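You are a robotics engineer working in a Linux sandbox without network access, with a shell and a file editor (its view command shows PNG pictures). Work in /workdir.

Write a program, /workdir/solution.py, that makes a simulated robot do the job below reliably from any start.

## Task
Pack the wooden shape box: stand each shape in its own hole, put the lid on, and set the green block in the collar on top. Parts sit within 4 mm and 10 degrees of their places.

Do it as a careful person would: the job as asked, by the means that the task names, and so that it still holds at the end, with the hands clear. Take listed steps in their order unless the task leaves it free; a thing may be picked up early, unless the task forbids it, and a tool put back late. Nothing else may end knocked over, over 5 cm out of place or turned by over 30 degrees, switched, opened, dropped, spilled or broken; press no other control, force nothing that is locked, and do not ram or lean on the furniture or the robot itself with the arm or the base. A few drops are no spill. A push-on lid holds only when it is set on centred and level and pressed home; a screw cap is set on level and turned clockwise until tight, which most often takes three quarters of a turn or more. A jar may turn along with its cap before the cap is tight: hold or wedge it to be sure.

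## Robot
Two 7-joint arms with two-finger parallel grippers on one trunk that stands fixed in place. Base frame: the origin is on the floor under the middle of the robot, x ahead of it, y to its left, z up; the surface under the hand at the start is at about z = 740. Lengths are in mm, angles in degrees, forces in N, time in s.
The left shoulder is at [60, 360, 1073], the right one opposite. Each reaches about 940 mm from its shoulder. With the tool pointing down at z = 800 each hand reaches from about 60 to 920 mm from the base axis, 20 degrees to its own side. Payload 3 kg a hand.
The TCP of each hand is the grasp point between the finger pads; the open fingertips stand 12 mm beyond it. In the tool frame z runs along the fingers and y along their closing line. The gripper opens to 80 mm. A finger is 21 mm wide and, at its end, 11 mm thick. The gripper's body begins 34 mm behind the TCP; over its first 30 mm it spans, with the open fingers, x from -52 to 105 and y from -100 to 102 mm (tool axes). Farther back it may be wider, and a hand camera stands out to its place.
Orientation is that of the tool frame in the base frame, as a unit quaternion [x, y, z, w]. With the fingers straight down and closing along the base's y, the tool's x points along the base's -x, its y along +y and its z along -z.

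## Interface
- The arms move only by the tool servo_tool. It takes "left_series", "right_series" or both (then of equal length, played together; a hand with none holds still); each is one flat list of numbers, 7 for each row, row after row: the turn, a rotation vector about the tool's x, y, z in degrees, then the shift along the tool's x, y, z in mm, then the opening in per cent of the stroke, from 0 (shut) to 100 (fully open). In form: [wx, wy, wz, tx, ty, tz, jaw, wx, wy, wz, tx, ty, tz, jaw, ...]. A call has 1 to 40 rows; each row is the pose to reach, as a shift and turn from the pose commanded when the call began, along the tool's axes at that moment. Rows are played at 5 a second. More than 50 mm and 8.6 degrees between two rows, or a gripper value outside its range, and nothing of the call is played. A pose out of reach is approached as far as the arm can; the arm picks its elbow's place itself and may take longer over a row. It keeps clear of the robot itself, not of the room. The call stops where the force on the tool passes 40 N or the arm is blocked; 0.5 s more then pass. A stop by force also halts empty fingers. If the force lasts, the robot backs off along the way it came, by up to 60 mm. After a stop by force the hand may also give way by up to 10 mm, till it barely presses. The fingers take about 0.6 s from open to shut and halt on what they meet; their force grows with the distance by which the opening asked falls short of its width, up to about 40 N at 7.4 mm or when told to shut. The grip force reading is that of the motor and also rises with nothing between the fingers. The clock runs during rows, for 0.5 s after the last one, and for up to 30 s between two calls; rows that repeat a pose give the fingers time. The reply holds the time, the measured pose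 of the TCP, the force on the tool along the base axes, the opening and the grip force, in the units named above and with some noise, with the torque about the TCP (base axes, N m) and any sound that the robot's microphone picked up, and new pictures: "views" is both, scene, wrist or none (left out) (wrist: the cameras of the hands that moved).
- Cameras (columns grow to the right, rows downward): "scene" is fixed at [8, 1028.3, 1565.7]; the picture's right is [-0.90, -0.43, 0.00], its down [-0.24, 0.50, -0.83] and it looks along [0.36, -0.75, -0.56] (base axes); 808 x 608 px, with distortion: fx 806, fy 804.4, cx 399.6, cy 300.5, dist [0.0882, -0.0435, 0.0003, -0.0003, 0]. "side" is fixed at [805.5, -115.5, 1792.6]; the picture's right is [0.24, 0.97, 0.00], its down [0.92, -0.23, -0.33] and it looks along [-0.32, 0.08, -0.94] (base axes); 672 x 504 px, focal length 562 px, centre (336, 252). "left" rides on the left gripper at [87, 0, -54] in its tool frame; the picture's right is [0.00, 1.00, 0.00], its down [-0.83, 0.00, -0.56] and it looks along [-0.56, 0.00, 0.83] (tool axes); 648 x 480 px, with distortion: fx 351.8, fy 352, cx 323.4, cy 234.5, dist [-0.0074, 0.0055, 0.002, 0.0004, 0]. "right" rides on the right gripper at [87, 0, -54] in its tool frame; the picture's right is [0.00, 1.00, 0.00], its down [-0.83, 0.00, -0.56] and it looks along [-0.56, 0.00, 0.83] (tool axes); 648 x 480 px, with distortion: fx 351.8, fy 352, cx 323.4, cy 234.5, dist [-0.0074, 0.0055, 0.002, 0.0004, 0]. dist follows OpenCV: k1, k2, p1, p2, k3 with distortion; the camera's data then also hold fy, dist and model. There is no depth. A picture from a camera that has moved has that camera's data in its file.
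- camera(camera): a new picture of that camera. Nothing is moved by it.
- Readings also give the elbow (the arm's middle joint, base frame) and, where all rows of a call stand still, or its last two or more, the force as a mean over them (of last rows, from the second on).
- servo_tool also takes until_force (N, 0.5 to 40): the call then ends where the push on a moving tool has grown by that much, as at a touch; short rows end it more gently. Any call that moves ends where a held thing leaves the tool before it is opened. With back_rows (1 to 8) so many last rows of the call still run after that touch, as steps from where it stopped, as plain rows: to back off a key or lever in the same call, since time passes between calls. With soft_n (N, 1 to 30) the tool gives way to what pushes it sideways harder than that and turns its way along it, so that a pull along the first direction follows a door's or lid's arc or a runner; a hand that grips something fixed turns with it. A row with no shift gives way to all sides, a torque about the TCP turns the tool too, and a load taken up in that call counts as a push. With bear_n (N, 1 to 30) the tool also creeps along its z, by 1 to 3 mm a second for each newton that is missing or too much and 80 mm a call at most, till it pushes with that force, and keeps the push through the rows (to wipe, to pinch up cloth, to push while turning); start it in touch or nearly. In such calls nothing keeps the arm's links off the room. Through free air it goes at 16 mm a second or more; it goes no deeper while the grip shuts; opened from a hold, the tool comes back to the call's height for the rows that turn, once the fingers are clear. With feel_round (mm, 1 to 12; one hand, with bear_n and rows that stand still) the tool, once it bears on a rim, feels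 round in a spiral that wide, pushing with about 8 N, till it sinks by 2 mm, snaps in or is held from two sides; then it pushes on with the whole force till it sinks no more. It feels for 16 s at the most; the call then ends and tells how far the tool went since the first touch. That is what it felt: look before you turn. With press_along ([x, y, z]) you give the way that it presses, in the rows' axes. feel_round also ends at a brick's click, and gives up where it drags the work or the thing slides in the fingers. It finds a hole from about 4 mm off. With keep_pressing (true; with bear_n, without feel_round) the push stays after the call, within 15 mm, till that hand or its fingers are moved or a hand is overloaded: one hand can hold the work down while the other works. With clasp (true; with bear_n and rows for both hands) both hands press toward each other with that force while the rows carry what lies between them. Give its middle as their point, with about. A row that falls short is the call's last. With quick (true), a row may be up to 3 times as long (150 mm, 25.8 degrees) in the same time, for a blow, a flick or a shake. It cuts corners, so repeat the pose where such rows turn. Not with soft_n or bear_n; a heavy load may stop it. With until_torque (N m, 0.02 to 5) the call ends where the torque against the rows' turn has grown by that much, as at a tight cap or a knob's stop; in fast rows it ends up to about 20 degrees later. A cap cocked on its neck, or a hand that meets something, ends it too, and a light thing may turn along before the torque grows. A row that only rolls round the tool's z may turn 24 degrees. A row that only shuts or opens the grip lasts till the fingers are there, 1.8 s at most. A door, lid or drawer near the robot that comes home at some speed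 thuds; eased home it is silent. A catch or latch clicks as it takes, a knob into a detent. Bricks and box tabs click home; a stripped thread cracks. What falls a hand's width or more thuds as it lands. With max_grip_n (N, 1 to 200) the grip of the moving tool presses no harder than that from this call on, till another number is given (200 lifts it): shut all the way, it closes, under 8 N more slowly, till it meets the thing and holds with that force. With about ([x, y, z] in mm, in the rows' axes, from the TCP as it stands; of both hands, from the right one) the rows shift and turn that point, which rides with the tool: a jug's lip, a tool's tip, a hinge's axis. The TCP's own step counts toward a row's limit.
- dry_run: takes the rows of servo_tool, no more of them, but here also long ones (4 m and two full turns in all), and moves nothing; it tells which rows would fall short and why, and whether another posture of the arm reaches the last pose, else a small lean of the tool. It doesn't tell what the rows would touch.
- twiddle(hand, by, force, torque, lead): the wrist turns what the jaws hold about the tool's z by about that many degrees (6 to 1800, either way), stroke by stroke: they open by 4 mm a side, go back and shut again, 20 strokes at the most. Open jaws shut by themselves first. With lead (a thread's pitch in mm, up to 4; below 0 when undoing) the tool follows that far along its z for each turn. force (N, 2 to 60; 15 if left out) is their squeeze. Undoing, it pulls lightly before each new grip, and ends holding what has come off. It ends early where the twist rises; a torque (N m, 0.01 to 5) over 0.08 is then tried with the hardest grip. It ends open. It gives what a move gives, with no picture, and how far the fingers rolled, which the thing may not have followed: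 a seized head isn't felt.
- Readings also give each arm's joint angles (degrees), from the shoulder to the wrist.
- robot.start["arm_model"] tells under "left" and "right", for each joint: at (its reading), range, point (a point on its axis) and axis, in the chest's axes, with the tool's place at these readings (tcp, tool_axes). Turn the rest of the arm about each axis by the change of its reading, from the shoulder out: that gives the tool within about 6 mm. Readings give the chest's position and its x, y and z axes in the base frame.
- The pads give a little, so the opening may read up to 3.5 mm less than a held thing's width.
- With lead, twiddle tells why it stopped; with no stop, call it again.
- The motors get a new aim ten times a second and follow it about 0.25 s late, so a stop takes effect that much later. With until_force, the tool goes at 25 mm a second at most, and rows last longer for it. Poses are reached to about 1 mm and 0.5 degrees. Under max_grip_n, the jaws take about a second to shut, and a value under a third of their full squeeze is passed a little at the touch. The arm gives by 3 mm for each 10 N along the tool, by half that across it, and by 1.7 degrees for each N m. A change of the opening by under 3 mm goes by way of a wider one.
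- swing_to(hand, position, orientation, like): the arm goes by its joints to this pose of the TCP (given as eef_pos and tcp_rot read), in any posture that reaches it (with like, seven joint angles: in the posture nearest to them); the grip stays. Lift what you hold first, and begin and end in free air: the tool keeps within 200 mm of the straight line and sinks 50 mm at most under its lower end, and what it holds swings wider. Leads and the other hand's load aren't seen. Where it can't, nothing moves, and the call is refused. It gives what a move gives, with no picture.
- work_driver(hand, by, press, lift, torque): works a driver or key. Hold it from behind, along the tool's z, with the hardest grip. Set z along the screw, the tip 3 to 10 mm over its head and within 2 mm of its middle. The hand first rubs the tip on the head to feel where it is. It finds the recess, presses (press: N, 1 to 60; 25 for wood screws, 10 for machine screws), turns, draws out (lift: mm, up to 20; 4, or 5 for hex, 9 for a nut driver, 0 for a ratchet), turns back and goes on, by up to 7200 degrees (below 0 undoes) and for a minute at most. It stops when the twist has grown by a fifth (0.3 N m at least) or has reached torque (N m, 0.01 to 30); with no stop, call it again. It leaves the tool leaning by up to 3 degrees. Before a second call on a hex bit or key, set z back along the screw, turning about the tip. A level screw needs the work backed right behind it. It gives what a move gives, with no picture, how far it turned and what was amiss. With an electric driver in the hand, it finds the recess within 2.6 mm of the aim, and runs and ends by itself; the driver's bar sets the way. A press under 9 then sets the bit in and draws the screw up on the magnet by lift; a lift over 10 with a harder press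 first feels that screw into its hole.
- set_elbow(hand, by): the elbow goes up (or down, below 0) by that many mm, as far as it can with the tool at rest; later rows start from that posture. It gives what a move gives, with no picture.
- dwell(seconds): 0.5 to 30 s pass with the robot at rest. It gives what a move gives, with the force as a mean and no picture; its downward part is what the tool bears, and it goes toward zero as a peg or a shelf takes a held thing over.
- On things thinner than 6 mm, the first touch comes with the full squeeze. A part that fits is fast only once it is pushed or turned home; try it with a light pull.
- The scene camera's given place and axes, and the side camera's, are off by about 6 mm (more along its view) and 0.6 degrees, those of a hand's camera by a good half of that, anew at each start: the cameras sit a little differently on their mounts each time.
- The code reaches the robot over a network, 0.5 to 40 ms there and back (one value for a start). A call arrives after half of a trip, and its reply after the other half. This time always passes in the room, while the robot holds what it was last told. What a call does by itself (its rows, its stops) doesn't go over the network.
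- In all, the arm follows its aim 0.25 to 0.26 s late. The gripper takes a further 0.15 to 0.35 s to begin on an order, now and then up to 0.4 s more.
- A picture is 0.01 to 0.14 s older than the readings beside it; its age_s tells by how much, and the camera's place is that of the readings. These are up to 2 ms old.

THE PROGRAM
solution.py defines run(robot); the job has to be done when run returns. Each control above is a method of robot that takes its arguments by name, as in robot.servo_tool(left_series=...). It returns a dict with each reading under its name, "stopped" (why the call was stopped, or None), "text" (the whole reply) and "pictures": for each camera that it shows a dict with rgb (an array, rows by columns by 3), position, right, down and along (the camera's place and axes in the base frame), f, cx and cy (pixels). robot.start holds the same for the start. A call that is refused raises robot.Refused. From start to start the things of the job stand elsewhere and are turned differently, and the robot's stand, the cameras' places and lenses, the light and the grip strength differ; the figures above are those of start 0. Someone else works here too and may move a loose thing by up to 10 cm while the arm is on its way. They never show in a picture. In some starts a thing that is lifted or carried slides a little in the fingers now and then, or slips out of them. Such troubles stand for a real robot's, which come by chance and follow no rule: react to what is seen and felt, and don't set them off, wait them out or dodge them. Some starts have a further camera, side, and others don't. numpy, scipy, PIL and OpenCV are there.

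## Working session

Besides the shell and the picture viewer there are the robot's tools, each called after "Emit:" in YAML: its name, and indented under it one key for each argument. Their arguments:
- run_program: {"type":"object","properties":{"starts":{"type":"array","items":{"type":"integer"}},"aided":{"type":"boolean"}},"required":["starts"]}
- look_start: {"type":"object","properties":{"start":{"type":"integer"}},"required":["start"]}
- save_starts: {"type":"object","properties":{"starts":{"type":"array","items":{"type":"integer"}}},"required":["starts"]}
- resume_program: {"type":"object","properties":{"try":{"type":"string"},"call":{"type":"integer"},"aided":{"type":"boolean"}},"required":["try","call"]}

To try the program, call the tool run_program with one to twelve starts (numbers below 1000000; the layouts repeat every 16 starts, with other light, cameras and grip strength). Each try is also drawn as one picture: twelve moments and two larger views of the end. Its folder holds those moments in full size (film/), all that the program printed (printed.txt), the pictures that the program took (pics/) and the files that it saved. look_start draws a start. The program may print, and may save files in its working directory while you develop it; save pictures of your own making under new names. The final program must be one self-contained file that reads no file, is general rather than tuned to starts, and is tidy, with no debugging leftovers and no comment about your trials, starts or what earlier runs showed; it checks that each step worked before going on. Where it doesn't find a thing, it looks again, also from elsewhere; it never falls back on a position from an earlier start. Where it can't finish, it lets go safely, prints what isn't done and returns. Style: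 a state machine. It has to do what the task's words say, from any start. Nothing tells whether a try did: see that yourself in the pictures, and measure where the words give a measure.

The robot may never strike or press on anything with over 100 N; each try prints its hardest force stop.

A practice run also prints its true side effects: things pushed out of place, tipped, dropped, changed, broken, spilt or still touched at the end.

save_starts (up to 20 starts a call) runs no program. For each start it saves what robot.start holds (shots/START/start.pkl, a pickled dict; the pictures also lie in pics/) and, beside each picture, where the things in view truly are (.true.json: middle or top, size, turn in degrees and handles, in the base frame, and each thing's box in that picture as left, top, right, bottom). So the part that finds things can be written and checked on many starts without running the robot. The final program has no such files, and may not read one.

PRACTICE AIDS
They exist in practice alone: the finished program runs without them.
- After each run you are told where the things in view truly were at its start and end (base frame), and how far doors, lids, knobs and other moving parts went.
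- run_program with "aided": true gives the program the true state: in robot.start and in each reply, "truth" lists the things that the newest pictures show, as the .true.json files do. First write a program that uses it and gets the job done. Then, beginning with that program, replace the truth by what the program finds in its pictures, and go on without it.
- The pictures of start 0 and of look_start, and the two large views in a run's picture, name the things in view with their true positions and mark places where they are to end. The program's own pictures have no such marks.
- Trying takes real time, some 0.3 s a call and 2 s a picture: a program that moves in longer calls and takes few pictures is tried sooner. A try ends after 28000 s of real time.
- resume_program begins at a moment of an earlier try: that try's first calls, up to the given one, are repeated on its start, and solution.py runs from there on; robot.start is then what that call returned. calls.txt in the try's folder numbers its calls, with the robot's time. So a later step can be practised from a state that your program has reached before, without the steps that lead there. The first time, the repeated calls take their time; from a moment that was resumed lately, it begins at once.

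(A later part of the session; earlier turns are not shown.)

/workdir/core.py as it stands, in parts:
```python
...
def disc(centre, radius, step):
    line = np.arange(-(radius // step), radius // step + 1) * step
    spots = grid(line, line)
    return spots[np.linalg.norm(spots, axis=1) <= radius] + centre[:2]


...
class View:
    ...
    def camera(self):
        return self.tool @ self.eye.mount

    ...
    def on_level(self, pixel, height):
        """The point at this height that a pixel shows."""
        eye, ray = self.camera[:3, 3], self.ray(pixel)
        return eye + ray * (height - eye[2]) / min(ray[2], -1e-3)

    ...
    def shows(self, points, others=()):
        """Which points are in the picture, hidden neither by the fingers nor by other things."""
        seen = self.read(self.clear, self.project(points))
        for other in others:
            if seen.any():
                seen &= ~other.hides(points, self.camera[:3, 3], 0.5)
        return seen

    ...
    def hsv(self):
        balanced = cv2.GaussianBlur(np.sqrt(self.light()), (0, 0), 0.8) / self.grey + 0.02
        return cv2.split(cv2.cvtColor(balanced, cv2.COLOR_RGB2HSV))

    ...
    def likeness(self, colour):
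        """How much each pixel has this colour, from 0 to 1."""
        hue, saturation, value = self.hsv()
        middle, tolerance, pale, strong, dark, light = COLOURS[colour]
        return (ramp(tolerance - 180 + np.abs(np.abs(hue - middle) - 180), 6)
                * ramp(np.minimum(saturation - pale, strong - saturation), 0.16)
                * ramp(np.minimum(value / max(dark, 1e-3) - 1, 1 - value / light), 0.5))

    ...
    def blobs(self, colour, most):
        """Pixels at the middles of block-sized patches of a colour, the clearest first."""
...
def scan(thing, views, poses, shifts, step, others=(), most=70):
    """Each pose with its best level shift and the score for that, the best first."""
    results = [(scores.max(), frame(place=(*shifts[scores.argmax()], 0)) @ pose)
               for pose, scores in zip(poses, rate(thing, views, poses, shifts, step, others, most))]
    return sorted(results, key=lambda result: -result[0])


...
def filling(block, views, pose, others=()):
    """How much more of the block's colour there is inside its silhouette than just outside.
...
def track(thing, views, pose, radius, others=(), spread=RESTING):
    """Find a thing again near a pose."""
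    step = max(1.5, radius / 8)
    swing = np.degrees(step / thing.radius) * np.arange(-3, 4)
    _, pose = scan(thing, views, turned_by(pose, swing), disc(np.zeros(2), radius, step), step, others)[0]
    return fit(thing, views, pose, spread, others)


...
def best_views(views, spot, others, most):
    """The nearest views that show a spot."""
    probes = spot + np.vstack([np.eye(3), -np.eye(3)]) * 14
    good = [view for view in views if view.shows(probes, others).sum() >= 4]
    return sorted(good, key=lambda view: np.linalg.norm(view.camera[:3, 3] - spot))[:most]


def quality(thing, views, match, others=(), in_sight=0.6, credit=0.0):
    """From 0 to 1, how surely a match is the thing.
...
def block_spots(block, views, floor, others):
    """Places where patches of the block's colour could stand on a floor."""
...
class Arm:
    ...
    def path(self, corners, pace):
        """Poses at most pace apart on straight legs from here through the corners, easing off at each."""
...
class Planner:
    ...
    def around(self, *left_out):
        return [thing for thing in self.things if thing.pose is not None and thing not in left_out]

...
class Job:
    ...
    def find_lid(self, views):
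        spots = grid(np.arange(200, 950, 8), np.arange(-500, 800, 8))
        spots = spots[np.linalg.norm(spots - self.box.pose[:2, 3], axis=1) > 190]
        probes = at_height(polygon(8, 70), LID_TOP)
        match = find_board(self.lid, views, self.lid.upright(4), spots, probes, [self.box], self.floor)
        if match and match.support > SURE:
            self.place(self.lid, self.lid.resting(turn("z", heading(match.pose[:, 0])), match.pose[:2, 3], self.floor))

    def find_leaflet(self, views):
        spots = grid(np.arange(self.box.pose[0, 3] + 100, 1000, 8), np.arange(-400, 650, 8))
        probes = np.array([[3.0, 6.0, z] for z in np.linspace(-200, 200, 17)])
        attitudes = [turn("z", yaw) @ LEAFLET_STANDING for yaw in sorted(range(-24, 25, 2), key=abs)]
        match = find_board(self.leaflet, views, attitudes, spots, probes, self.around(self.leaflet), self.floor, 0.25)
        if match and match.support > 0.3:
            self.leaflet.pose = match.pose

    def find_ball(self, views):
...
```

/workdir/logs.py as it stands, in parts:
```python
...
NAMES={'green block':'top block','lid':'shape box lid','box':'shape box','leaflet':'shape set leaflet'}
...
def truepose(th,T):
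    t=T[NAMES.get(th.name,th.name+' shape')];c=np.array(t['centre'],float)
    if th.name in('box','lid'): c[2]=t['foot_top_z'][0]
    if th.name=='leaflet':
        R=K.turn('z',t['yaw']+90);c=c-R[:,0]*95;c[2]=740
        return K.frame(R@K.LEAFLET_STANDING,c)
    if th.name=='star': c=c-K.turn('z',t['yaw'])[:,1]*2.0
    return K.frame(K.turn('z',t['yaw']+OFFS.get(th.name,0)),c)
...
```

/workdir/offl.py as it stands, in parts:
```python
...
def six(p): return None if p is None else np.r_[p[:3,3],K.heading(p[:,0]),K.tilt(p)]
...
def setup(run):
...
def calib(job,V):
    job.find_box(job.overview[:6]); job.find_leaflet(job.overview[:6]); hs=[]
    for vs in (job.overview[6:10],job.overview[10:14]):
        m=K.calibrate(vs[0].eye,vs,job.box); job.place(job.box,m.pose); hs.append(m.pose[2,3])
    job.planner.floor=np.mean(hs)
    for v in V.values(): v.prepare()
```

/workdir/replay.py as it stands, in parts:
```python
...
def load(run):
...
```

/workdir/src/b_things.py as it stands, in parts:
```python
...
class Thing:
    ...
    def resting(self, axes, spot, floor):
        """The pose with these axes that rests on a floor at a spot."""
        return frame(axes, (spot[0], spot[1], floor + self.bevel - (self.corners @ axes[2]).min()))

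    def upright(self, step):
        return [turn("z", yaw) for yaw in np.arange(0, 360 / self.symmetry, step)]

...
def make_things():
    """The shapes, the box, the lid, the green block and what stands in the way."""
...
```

View /workdir/v/a.png

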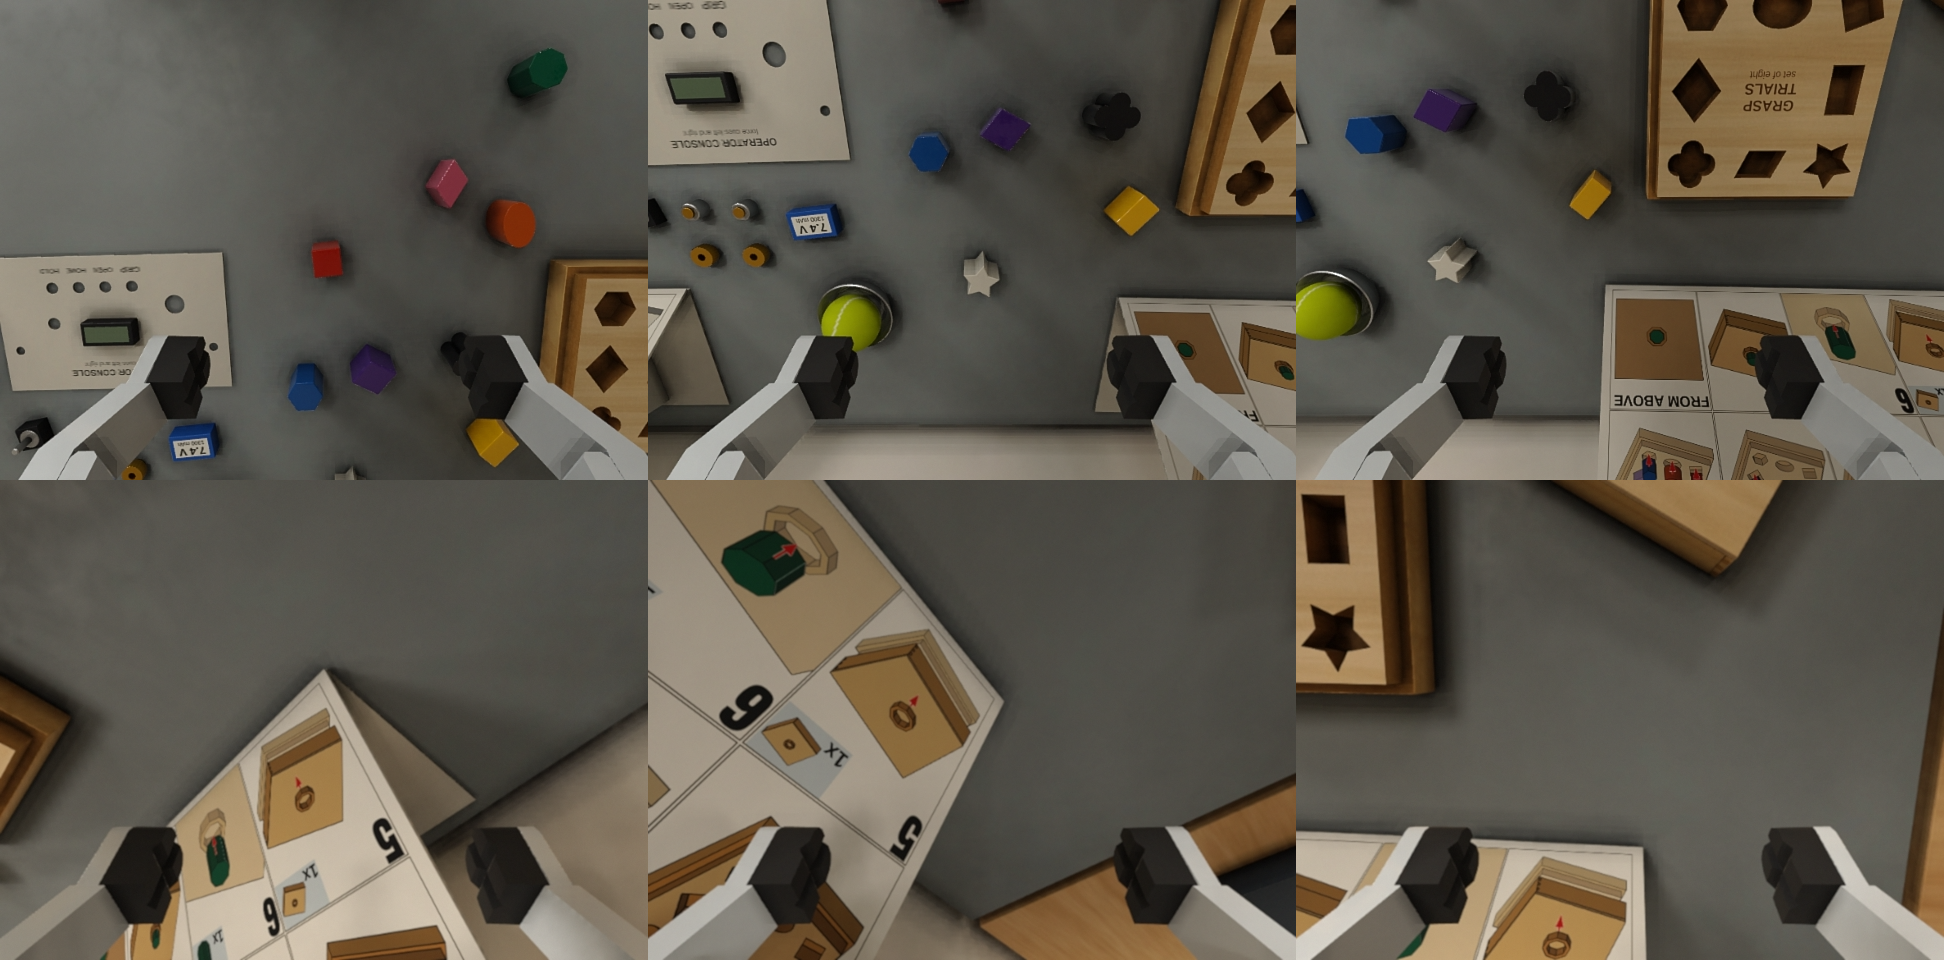

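```bash
cd /workdir && export OMP_NUM_THREADS=1 && cat > t17.py <<'E'
from offl import *
job,V=setup('runs/011_start57'); calib(job,V)
wide=job.overview[:6]
job.find_lid(wide); job.find_leaflet(wide); job.find_ball(wide)
b=job.shapes[0]; others=job.around(*job.blocks); floor=job.floor
spots=K.block_spots(b,wide,floor,others)
for v in wide: print(v.grey,[ (p.round(),v.on_level(p,floor+21).round()[:2]) for p in v.blobs('white',8)])
for spot in spots:
    near=K.best_views(job.overview,spot,others,3)
    if not near: print(spot,'none'); continue
    poses=[b.resting(a,spot,floor) for a in b.upright(7.5)]
    s,p=K.scan(b,near,poses,K.disc(np.zeros(2),15,2.5),2.5,others,40)[0]
    m=K.track(b,near,p,3,others)
    print(spot.round(),len(near),'scan %.2f'%s,'sup %.2f'%m.support,'fill %.2f'%K.filling(b,near,m.pose,others),'q %.2f'%K.quality(b,near,m,others),six(m.pose))
v=wide[1]; h,s,val=v.hsv(); print(np.round(s[255:300:3,315:355:3],2)); print(np.round(val[255:300:3,315:355:3],2))
E
python3 t17.py
```

```text
[84. 84. 78.] [(array([194., 450.]), array([ 710., -376.])), (array([ 98., 362.]), array([ 600., -475.])), (array([210., 314.]), array([ 545., -347.])), (array([150., 314.]), array([ 545., -412.])), (array([222., 374.]), array([ 615., -339.])), (array([ 26., 378.]), array([ 619., -557.])), (array([206., 270.]), array([ 496., -349.])), (array([26., 26.]), array([ 259., -502.]))]
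[72. 72. 66.] [(array([618., 398.]), array([961., 189.])), (array([482., 310.]), array([820., -16.])), (array([582., 318.]), array([832., 107.])), (array([622., 314.]), array([826., 153.])), (array([330., 278.]), array([ 775., -198.])), (array([482., 454.]), array([1069.,   25.])), (array([ 58., 390.]), array([ 944., -562.])), (array([186., 458.]), array([1076., -411.]))]
[72. 71. 65.] [(array([470., 302.]), array([827., 166.])), (array([414., 302.]), array([827., 100.])), (array([614., 378.]), array([945., 372.])), (array([582., 306.]), array([834., 300.])), (array([186., 458.]), array([1095., -213.])), (array([626., 298.]), array([823., 349.])), (array([ 18., 438.]), array([1053., -448.])), (array([438., 386.]), array([957., 144.]))]
[86. 85. 77.] [(array([274., 450.]), array([831., 373.])), (array([210., 450.]), array([830., 289.])), (array([ 22., 406.]), array([758.,  61.])), (array([474., 150.]), array([451., 593.])), (array([66., 26.]), array([336., 206.])), (array([438., 458.]), array([846., 589.]))]
[83. 81. 74.] [(array([206., 318.]), array([829.,  93.])), (array([450., 318.]), array([830., 377.])), (array([262., 318.]), array([829., 158.])), (array([382., 318.]), array([829., 297.])), (array([202., 406.]), array([967.,  69.])), (array([186., 446.]), array([1042.,   37.])), (array([462., 450.]), array([1052.,  423.])), (array([446., 410.]), array([975., 391.]))]
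[93. 91. 83.] [(array([130.,  54.]), array([294., -26.])), (array([210., 454.]), array([714.,  21.])), (array([158., 306.]), array([538., -22.])), (array([262., 318.]), array([551.,  86.])), (array([206., 218.]), array([446.,  34.]))]
[ 710. -376.  760.] 3 scan 0.11 sup 0.18 fill 0.19 q 0.07 [ 698.87 -376.35  759.45   21.69    0.  ]
[ 600. -475.  760.] 2 scan 0.20 sup 0.30 fill 0.28 q 0.19 [ 608.27 -465.26  759.45   55.      0.  ]
[ 545. -347.  760.] 2 scan 0.07 sup 0.07 fill 0.18 q 0.03 [ 534.02 -349.83  759.45   39.45    0.  ]
[ 545. -412.  760.] 2 scan 0.13 sup 0.16 fill 0.14 q 0.05 [ 538.63 -416.94  759.45   28.23    0.  ]
[831. 373. 760.] 3 scan 0.27 sup 0.31 fill 0.63 q 0.27 [839.23 377.47 759.45  40.22   0.  ]
[758.  61. 760.] 3 scan 0.03 sup 0.02 fill 0.05 q 0.00 [740.66  64.45 759.45  55.04   0.  ]
[451. 593. 760.] 1 scan 0.06 sup 0.10 fill 0.08 q 0.02 [441.38 593.75 759.45  -0.57   0.  ]
[829.37 297.33 760.45] none
[294. -26. 760.] 2 scan 0.16 sup 0.28 fill 0.12 q 0.08 [307.3  -23.83 759.45   8.93   0.  ]
[538. -22. 760.] 3 scan 0.05 sup 0.13 fill 0.03 q 0.01 [538.55  -6.1  759.45  31.34   0.  ]
[[0.02 0.02 0.03 0.03 0.03 0.04 0.06 0.09 0.   0.04 0.02 0.02 0.02 0.  ]
 [0.   0.03 0.05 0.06 0.07 0.06 0.07 0.08 0.01 0.03 0.03 0.02 0.01 0.01]
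 [0.03 0.07 0.09 0.1  0.09 0.07 0.06 0.09 0.09 0.06 0.04 0.02 0.02 0.  ]
 [0.05 0.09 0.09 0.1  0.09 0.06 0.05 0.11 0.15 0.12 0.1  0.08 0.01 0.01]
 [0.03 0.07 0.08 0.08 0.07 0.06 0.06 0.12 0.17 0.13 0.11 0.09 0.04 0.02]
 [0.04 0.06 0.07 0.07 0.06 0.06 0.09 0.11 0.16 0.13 0.12 0.11 0.09 0.01]
 [0.05 0.07 0.07 0.08 0.07 0.08 0.1  0.1  0.14 0.13 0.12 0.11 0.1  0.04]
 [0.04 0.07 0.09 0.09 0.09 0.1  0.09 0.1  0.11 0.12 0.12 0.11 0.09 0.05]
 [0.01 0.07 0.09 0.1  0.1  0.1  0.1  0.1  0.1  0.1  0.09 0.09 0.08 0.04]
 [0.   0.04 0.08 0.1  0.1  0.1  0.1  0.1  0.1  0.09 0.08 0.1  0.09 0.04]
 [0.01 0.02 0.06 0.09 0.1  0.1  0.1  0.1  0.1  0.09 0.1  0.05 0.04 0.03]
 [0.03 0.01 0.06 0.1  0.1  0.1  0.1  0.1  0.1  0.1  0.02 0.02 0.03 0.04]
 [0.01 0.03 0.07 0.09 0.08 0.08 0.08 0.1  0.1  0.09 0.01 0.02 0.02 0.03]
 [0.02 0.01 0.05 0.05 0.02 0.01 0.03 0.07 0.08 0.07 0.01 0.01 0.01 0.01]
 [0.02 0.03 0.02 0.02 0.03 0.04 0.04 0.03 0.02 0.01 0.03 0.02 0.03 0.02]]
[[0.91 0.81 0.78 0.73 0.58 0.91 1.58 0.89 0.51 0.68 0.76 0.81 0.87 0.91]
 [0.85 0.79 0.75 0.73 0.88 1.43 1.64 1.04 0.42 0.53 0.67 0.76 0.84 0.89]
 [0.97 1.4  1.35 1.28 1.4  1.61 1.72 1.21 0.68 0.54 0.53 0.64 0.79 0.87]
 [1.   1.54 1.54 1.46 1.55 1.76 1.83 1.41 0.89 0.87 0.91 0.82 0.73 0.86]
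 [1.1  1.7  1.7  1.62 1.7  1.88 2.03 1.63 1.08 1.04 1.09 1.01 0.63 0.79]
 [1.22 1.81 1.79 1.73 1.83 2.06 2.12 1.87 1.21 1.16 1.23 1.21 0.63 0.73]
 [1.32 1.93 1.91 1.87 1.98 2.15 2.06 2.03 1.43 1.31 1.38 1.38 0.75 0.66]
 [1.16 2.09 2.18 2.15 2.11 2.07 2.05 2.05 1.93 1.72 1.59 1.53 0.98 0.63]
 [0.9  1.36 2.11 2.1  2.09 2.08 2.06 2.05 2.06 2.05 2.05 1.96 1.14 0.66]
 [0.96 0.99 1.83 2.09 2.09 2.09 2.07 2.06 2.06 2.06 1.94 1.23 0.66 0.69]
 [0.99 0.99 1.82 2.1  2.09 2.09 2.07 2.06 2.06 1.75 0.9  0.66 0.69 0.74]
 [1.01 1.05 2.03 2.1  2.1  2.1  2.08 2.07 2.04 1.1  0.66 0.7  0.75 0.81]
 [1.04 1.13 2.08 2.06 1.93 1.7  1.94 2.07 2.03 1.08 0.7  0.74 0.78 0.88]
 [1.09 1.12 1.4  1.18 1.02 0.94 1.   1.5  1.93 1.11 0.8  0.81 0.84 0.91]
 [1.11 1.12 1.08 1.06 1.06 1.03 1.   1.01 1.17 1.06 0.94 0.94 0.94 0.97]]
```

```bash
cd /workdir && cat > t18.py <<'E'
import re,sys,glob,numpy as np
for f in sorted(sum([glob.glob(f'runs/{p}*/trace.txt') for p in sys.argv[1:]],[])):
    M={}; cur=None; out=[]; hs=[]
    for l in open(f):
        m=re.match(r'  map (.*?) (\[.*\]|None)',l)
        if m: M[m.group(1)]=eval(m.group(2))
        m=re.match(r'([A-Z_]+) (.*?) ?\d+s',l)
        if m: st,cur=m.groups()
        m=re.match(r'  thing (\w+) q (\S+).*(\[.*\])',l)
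        if m and st=='LOOK' and M.get(cur):
            p=eval(m.group(3)); d=np.hypot(p[0]-M[cur][0],p[1]-M[cur][1])
            if d>5 or m.group(1)=='False': out.append(f'{cur}:{d:.0f}mm q{m.group(2)} {m.group(1)}')
            M[cur]=None
        m=re.match(r'  hold (\S+) moved (\[.*\])',l)
        if m:
            p=np.array(eval(m.group(2)))
            if np.linalg.norm(p[:3])>2.5 or np.linalg.norm(p[3:])>4.5: hs.append(f'{st} {cur} {m.group(1)} {p.tolist()}')
    print(f.split('/')[1],out)
    for h in hs: print('      ',h)
E
python3 t18.py 007 008 010 011
```

```text
007_start0 []
       INSERT parallelogram 0.97 [-1.3, 0.2, 6.2, 0.9, 4.6, -0.3]
       CARRY square 0.97 [0.1, 0.2, -0.9, 0.1, 6.0, 0.1]
       GRASP hexagon 1.0 [0.2, 0.4, 4.9, -0.4, -1.1, 0.6]
       CARRY lid 0.8 [0.2, 0.0, 7.0, -0.0, 0.1, 0.1]
008_start33 []
008_start34 ['oval:1mm q0.26 False']
       INSERT parallelogram 0.86 [-1.0, 0.8, 0.6, 0.5, 5.5, -2.6]
       GRASP rectangle 0.89 [-0.8, -0.5, 0.1, 0.8, -7.3, 1.2]
       INSERT rectangle 0.94 [0.3, 0.7, -1.6, -1.3, 9.8, -1.9]
008_start35 []
008_start36 []
       CARRY parallelogram 0.94 [0.3, -0.2, 3.5, 0.2, -0.6, 0.5]
       GRASP clover 0.98 [-0.1, 0.2, 6.3, -0.3, -2.1, 0.4]
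       CARRY square 0.97 [1.3, -0.0, -0.8, -0.6, -5.0, -0.8]
010_start37 []
       GRASP square 0.97 [0.4, 0.1, -1.1, 0.6, 5.5, 0.7]
       CARRY square 0.91 [0.2, -0.0, 0.4, -0.2, -5.0, -0.5]
       INSERT square 0.9 [0.2, -0.2, -0.7, 0.3, 5.7, 1.0]
       CARRY oval 0.98 [0.0, -0.7, -0.0, 0.0, -0.0, 4.6]
       INSERT oval 0.95 [0.1, 0.8, -0.0, -0.0, -0.0, -5.4]
010_start38 []
       INSERT diamond 0.95 [-1.1, 0.5, 1.1, 1.1, -5.3, 0.4]
010_start42 []
       GRASP square 0.94 [-0.0, 0.2, -1.2, -0.2, 7.0, -0.4]
010_start43 []
       GRASP parallelogram 0.7 [1.3, 0.6, 2.5, 0.1, 5.6, -4.8]
       CARRY parallelogram 0.95 [-0.7, -0.6, 8.0, -0.5, -4.4, 4.2]
       CARRY square 0.97 [1.3, 0.1, -0.3, -0.4, -6.5, -0.8]
       GRASP hexagon 1.0 [-0.9, -0.0, 4.2, 0.1, -0.1, -0.1]
       CARRY rectangle 0.89 [0.3, -0.3, 4.4, 0.0, -3.0, -0.6]
       INSERT rectangle 0.94 [0.4, 0.6, -1.3, -0.4, 6.9, -0.5]
010_start47 []
       INSERT parallelogram 0.91 [-0.4, 0.2, -0.7, 1.2, 4.8, -2.3]
010_start49 []
       CARRY square 1.0 [0.5, -0.1, 3.1, -0.0, 0.2, -0.2]
       INSERT square 1.0 [-0.4, 0.1, 0.5, -0.1, -4.6, -0.3]
       CARRY star 0.62 [0.8, 0.4, -0.0, 2.4, 0.0, 6.1]
       CARRY lid 0.61 [0.9, 0.3, 3.8, -0.1, 0.4, 0.7]
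011_start50 []
       CARRY rectangle 0.78 [0.4, -0.1, 0.3, 1.2, -5.9, 0.3]
       INSERT rectangle 1.0 [0.1, 0.3, -1.1, -1.5, 8.7, -0.6]
011_start55 []
       INSERT square 0.91 [0.1, -0.1, 0.2, 0.4, -4.8, 0.7]
011_start56 []
       CARRY square 1.0 [1.1, 0.1, -0.6, -0.1, -4.8, -0.2]
       INSERT square 0.88 [-0.8, -0.4, 0.3, 1.1, 5.3, 1.3]
011_start57 []
       CARRY square 1.0 [0.9, 0.0, -0.4, -0.0, -4.5, -0.4]
       INSERT square 0.91 [-0.8, -0.5, 0.3, 1.2, 4.9, 1.9]
011_start60 []
011_start61 []
       GRASP clover 1.0 [1.0, -0.5, 7.2, 0.9, -1.9, 0.4]
011_start62 []
       INSERT square 0.9 [0.4, -0.3, -0.9, 1.2, 5.9, 1.6]
```

```bash
cd /workdir && ls shots | tr '\n' ' '; ls shots/17 shots/17/pics; python3 -c "
import json;d=json.load(open('shots/17/pics/000_scene.true.json'));print(type(d), d[:2] if isinstance(d,list) else list(d.items())[:2])"; cat t9.py | head -30
```

```text
0 1 10 11 12 13 14 15 2 3 33 34 35 36 4 5 6 7 8 9 from logs import *
import time,sys
from multiprocessing import Pool
def err(th,p,T):
    if p is None: return 'NONE'
    t=truepose(th,T);d=min(((K.difference(q,t)) for q in th.twins(p)),key=lambda d:d[1]);return '%.1f/%.1f'%d
def one(n):
    log,T=load(n);eyes,V=views_of(log)
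    sh,box,lid,blk,leaf,ball=K.make_things()
    S=[v for v in V if v.tag=='survey'];t0=time.time();o=[str(n)]
    m=K.find_board(box,S[:3],box.upright(5),K.grid(np.arange(300,900,8),np.arange(-300,600,8)),K.at_height(K.polygon(4,22),48))
    box.pose=m.pose;o+=['box',err(box,m.pose,T),'%.2f'%m.support];t1=time.time()
    for h in eyes:
        m=K.calibrate(eyes[h],[v for v in V if v.hand==h and v.tag=='cal'],box);o+=['%.2f'%m.support]
    box.pose=m.pose;t2=time.time()
    sp=K.grid(np.arange(200,950,8),np.arange(-500,800,8));sp=sp[np.linalg.norm(sp-box.pose[:2,3],axis=1)>190]
    m=K.find_board(lid,S,lid.upright(4),sp,K.at_height(K.polygon(8,70),50),[box]);lid.pose=m.pose;o+=['lid',err(lid,m.pose,T),'%.2f'%m.support];t3=time.time()
    sp=K.grid(np.arange(box.pose[0,3]+100,1000,8),np.arange(-300,600,8))
    pr=np.array([[142*s,265*s,z] for s in(.02,.04) for z in np.linspace(-200,200,9)])
    m=K.find_board(leaf,S,[K.turn('z',a)@K.LEAFLET_STANDING for a in sorted(np.arange(-24,25,2.),key=abs)],sp,pr,[box,lid],740,.25);leaf.pose=m.pose;o+=['leaf',err(leaf,m.pose,T),'%.2f'%m.support];t4=time.time()
    big=[box,lid,leaf];W=[v for v in V if v.tag in('survey','cal')]
    for b in sh+[blk]:
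        spots=K.block_spots(b,S,740,big)
        q,p=K.find_block(b,W,spots,b.upright(7.5),740,big);o+=['|',b.name[:2],str(len(spots)),err(b,p,T),'%.2f'%q]
    return ' '.join(o)+' t %.0f %.0f %.0f %.0f %.0f'%(t1-t0,t2-t1,t3-t2,t4-t3,time.time()-t4)
if __name__=='__main__':
    cv2.setNumThreads(1)
    with Pool(2) as p:
        for s in p.imap(one,[int(a) for a in sys.argv[1:]] or range(17,33)): print(s)ls: cannot access 'shots/17': No such file or directory
ls: cannot access 'shots/17/pics': No such file or directory
Traceback (most recent call last):
  File "<string>", line 2, in <module>
    import json;d=json.load(open('shots/17/pics/000_scene.true.json'));print(type(d), d[:2] if isinstance(d,list) else list(d.items())[:2])
                            ~~~~^^^^^^^^^^^^^^^^^^^^^^^^^^^^^^^^^^^^^
FileNotFoundError: [Errno 2] No such file or directory: 'shots/17/pics/000_scene.true.json'
```

```bash
cd /workdir && cat logs.py | head -60
```

```text
import pickle,glob,numpy as np
np.set_printoptions(precision=2,suppress=True,linewidth=200)
def load(n):
    d=glob.glob(f'runs/00[56]_start{n}')[0]
    log=pickle.load(open(d+'/log.pkl','rb'))
    T={}
    for h,r,t in log:
        for x in r.get('truth',[]): T[x['name']]=x
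    return log,T
import core as K
from scipy.spatial.transform import Rotation as Rot
NAMES={'green block':'top block','lid':'shape box lid','box':'shape box','leaflet':'shape set leaflet'}
OFFS={'oval':90,'diamond':90,'clover':45}
def toolof(r,h): return K.frame(Rot.from_quat(r[h+'_tcp_rot']).as_matrix(),r[h+'_eef_pos'])
def views_of(log):
    st=log[0][1]
    eyes={h:K.Eye(toolof(st,h),st['pictures'][h]) for h in('left','right')}
    V=[]
    for h,r,t in log[1:]:
        if h in r['pictures']:
            v=K.View(eyes[h],r['pictures'][h],r[h+'_eef_pos'],r[h+'_grip_width']);v.tag=t;v.hand=h;V.append(v)
    for h in eyes: eyes[h].balance([v for v in V if v.hand==h and v.tag=='survey'])
    return eyes,V
def truepose(th,T):
    t=T[NAMES.get(th.name,th.name+' shape')];c=np.array(t['centre'],float)
    if th.name in('box','lid'): c[2]=t['foot_top_z'][0]
    if th.name=='leaflet':
        R=K.turn('z',t['yaw']+90);c=c-R[:,0]*95;c[2]=740
        return K.frame(R@K.LEAFLET_STANDING,c)
    if th.name=='star': c=c-K.turn('z',t['yaw'])[:,1]*2.0
    return K.frame(K.turn('z',t['yaw']+OFFS.get(th.name,0)),c)
import cv2
def draw(v,things,scale=1,poses=None):
    im=cv2.resize(np.clip(v.raw*(110/v.eye.grey.mean()),0,255).astype(np.uint8),None,fx=scale,fy=scale)
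    cs,_=cv2.findContours((~v.clear).astype(np.uint8),cv2.RETR_LIST,cv2.CHAIN_APPROX_NONE)
    cv2.drawContours(im,[c*scale for c in cs],-1,(0,0,255),1)
    for i,th in enumerate(things):
        pose=th.pose if poses is None else poses[i]
        if pose is None or not hasattr(th,'contour'): continue
        P,D=th.contour(K.apply(K.inverse(pose),v.camera[:3,3]))
        for u in (v.project(K.apply(pose,P))+.5)*scale-.5:
            cv2.circle(im,(int(u[0]*16),int(u[1]*16)),16,(0,255,255),-1,shift=4)
    return im

def crop(v,th,pose,r=60,scale=3,edges=None,txt=''):
    im=draw(v,[th],scale,[pose]);c=(v.project(pose[:3,3])*scale).astype(int)
    if edges is not None:
        for u in (edges.pixels+.5)*scale-.5: cv2.circle(im,(int(u[0]*16),int(u[1]*16)),16,(255,0,255),-1,shift=4)
    im=cv2.getRectSubPix(im,(2*r*scale,2*r*scale),(float(c[0]),float(c[1])));cv2.putText(im,txt,(20,20),0,.6,(255,255,0),1);return im

def scene(n):
    cal=pickle.load(open('cal.pkl','rb'))
    log,T=load(n);eyes,V=views_of(log)
    sh,box,lid,blk,leaf,ball=K.make_things();al=sh+[blk]
    for h in eyes: eyes[h].mount=cal[n,h][0]
    for v in V: v.prepare()
    for t in al+[box,lid,leaf]: t.pose=truepose(t,T)
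    return T,eyes,V,al,box,lid,leaf
```

```bash
cd /workdir && export OMP_NUM_THREADS=1 && cat > t19.py <<'E'
from logs import *
import re,sys,os,json
if not os.path.exists('layouts.pkl'):
    L={}
    for n in range(17,33):
        log,T=load(n); sh,box,lid,blk,leaf,ball=K.make_things()
        L[n%16]={t.name:truepose(t,T) for t in sh+[box,lid,blk,leaf] if NAMES.get(t.name,t.name+' shape') in T}
    pickle.dump(L,open('layouts.pkl','wb'))
L=pickle.load(open('layouts.pkl','rb'))
for f in sorted(sum([glob.glob(f'runs/{p}*/trace.txt') for p in sys.argv[1:]],[])):
    n=int(f.split('/')[1].split('start')[1]); out=[]
    for l in open(f):
        m=re.match(r'  map (.*?) (\[.*\]|None)',l)
        if m and m.group(1) in L[n%16]:
            p=eval(m.group(2)); t=L[n%16][m.group(1)]
            if p is None: out.append(m.group(1)+' None')
            elif np.hypot(*(t[:2,3]-p[:2]))>(5 if m.group(1)!='leaflet' else 12): out.append('%s %.0f'%(m.group(1),np.hypot(*(t[:2,3]-p[:2]))))
        elif m and m.group(2)=='None': out.append(m.group(1)+' None')
    print(f.split('/')[1],out)
E
python3 t19.py 007 008 010 011
```

```text
007_start0 []
008_start33 []
008_start34 []
008_start35 []
008_start36 ['lid None']
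010_start37 []
010_start38 []
010_start42 []
010_start43 []
010_start47 []
010_start49 []
011_start50 []
011_start55 []
011_start56 []
011_start57 ['star None']
011_start60 []
011_start61 []
011_start62 []
```

```bash
cd /workdir && export OMP_NUM_THREADS=1 && cat > t20.py <<'E'
from offl import *
import glob
L=pickle.load(open('layouts.pkl','rb'))
def blobs(self,colour,k,thr):
    tone = cv2.resize(self.likeness(colour) * self.clear, None, fx=0.25, fy=0.25, interpolation=cv2.INTER_AREA)
    size = 2.2 * self.focal[0] / max(self.camera[2, 3] - 760, 80)
    response = cv2.GaussianBlur(tone, (0, 0), size) - k*cv2.GaussianBlur(tone, (0, 0), 2.5 * size)
    rows, columns = np.nonzero((response == cv2.dilate(response, np.ones((9, 9)))) & (response > thr))
    order = np.argsort(-response[rows, columns])
    return np.column_stack([columns, rows])[order] * 4 + 1.5, response[rows,columns][order]
R={}
for run in sorted(glob.glob('runs/01[01]*')):
    n=int(run.split('start')[1]); job,V=setup(run); W=list(V.values())[:6]
    for b in job.blocks:
        t=L[n%16][b.name][:3,3]
        for k in (1,1.5,2):
            ranks=[];cnt=0
            for v in W:
                px,r=blobs(v,b.colour,k,0.08); cnt+=len(px)
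                if v.shows(t+np.vstack([np.eye(3),-np.eye(3)])*14).all():
                    d=[np.linalg.norm(v.on_level(p,761)-t) for p in px]
                    ranks.append((int(np.argmin(d)),r[np.argmin(d)]) if d and min(d)<16 else (99,0))
            R.setdefault((b.name,k),[]).append((ranks,cnt))
for key,x in R.items():
    al=[r for rs,c in x for r in rs]
    print(key,'views',len(al),'missed',sum(r[0]==99 for r in al),'rank>3',sum(3<r[0]<99 for r in al),'worst best rank',max(min([r[0] for r in rs]+[100]) for rs,c in x),'min best resp %.2f'%min(max([r[1] for r in rs]+[0]) for rs,c in x),'blobs %.0f'%np.mean([c for rs,c in x]))
E
python3 t20.py
```

```text
('star', 1) views 27 missed 2 rank>3 6 worst best rank 4 min best resp 0.37 blobs 123
('star', 1.5) views 27 missed 6 rank>3 2 worst best rank 5 min best resp 0.13 blobs 33
('star', 2) views 27 missed 13 rank>3 0 worst best rank 99 min best resp 0.00 blobs 6
('parallelogram', 1) views 33 missed 0 rank>3 0 worst best rank 0 min best resp 0.54 blobs 3
('parallelogram', 1.5) views 33 missed 0 rank>3 0 worst best rank 0 min best resp 0.38 blobs 3
('parallelogram', 2) views 33 missed 5 rank>3 0 worst best rank 0 min best resp 0.21 blobs 3
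('clover', 1) views 35 missed 5 rank>3 0 worst best rank 1 min best resp 0.42 blobs 65
('clover', 1.5) views 35 missed 10 rank>3 2 worst best rank 99 min best resp 0.00 blobs 54
('clover', 2) views 35 missed 27 rank>3 2 worst best rank 99 min best resp 0.00 blobs 29
('rectangle', 1) views 35 missed 0 rank>3 0 worst best rank 0 min best resp 0.53 blobs 6
('rectangle', 1.5) views 35 missed 2 rank>3 0 worst best rank 0 min best resp 0.37 blobs 6
('rectangle', 2) views 35 missed 2 rank>3 0 worst best rank 0 min best resp 0.21 blobs 6
('diamond', 1) views 34 missed 0 rank>3 0 worst best rank 0 min best resp 0.55 blobs 4
('diamond', 1.5) views 34 missed 1 rank>3 0 worst best rank 0 min best resp 0.35 blobs 4
('diamond', 2) views 34 missed 3 rank>3 0 worst best rank 0 min best resp 0.16 blobs 3
('square', 1) views 30 missed 0 rank>3 0 worst best rank 0 min best resp 0.56 blobs 6
('square', 1.5) views 30 missed 0 rank>3 0 worst best rank 0 min best resp 0.42 blobs 4
('square', 2) views 30 missed 0 rank>3 0 worst best rank 0 min best resp 0.26 blobs 3
('oval', 1) views 31 missed 0 rank>3 0 worst best rank 0 min best resp 0.53 blobs 24
('oval', 1.5) views 31 missed 1 rank>3 0 worst best rank 0 min best resp 0.32 blobs 16
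('oval', 2) views 31 missed 6 rank>3 0 worst best rank 0 min best resp 0.12 blobs 10
('hexagon', 1) views 31 missed 0 rank>3 0 worst best rank 0 min best resp 0.54 blobs 6
('hexagon', 1.5) views 31 missed 0 rank>3 0 worst best rank 0 min best resp 0.34 blobs 7
('hexagon', 2) views 31 missed 0 rank>3 0 worst best rank 1 min best resp 0.15 blobs 6
('green block', 1) views 33 missed 0 rank>3 0 worst best rank 0 min best resp 0.52 blobs 9
('green block', 1.5) views 33 missed 1 rank>3 0 worst best rank 0 min best resp 0.38 blobs 9
('green block', 2) views 33 missed 1 rank>3 1 worst best rank 0 min best resp 0.20 blobs 8
```

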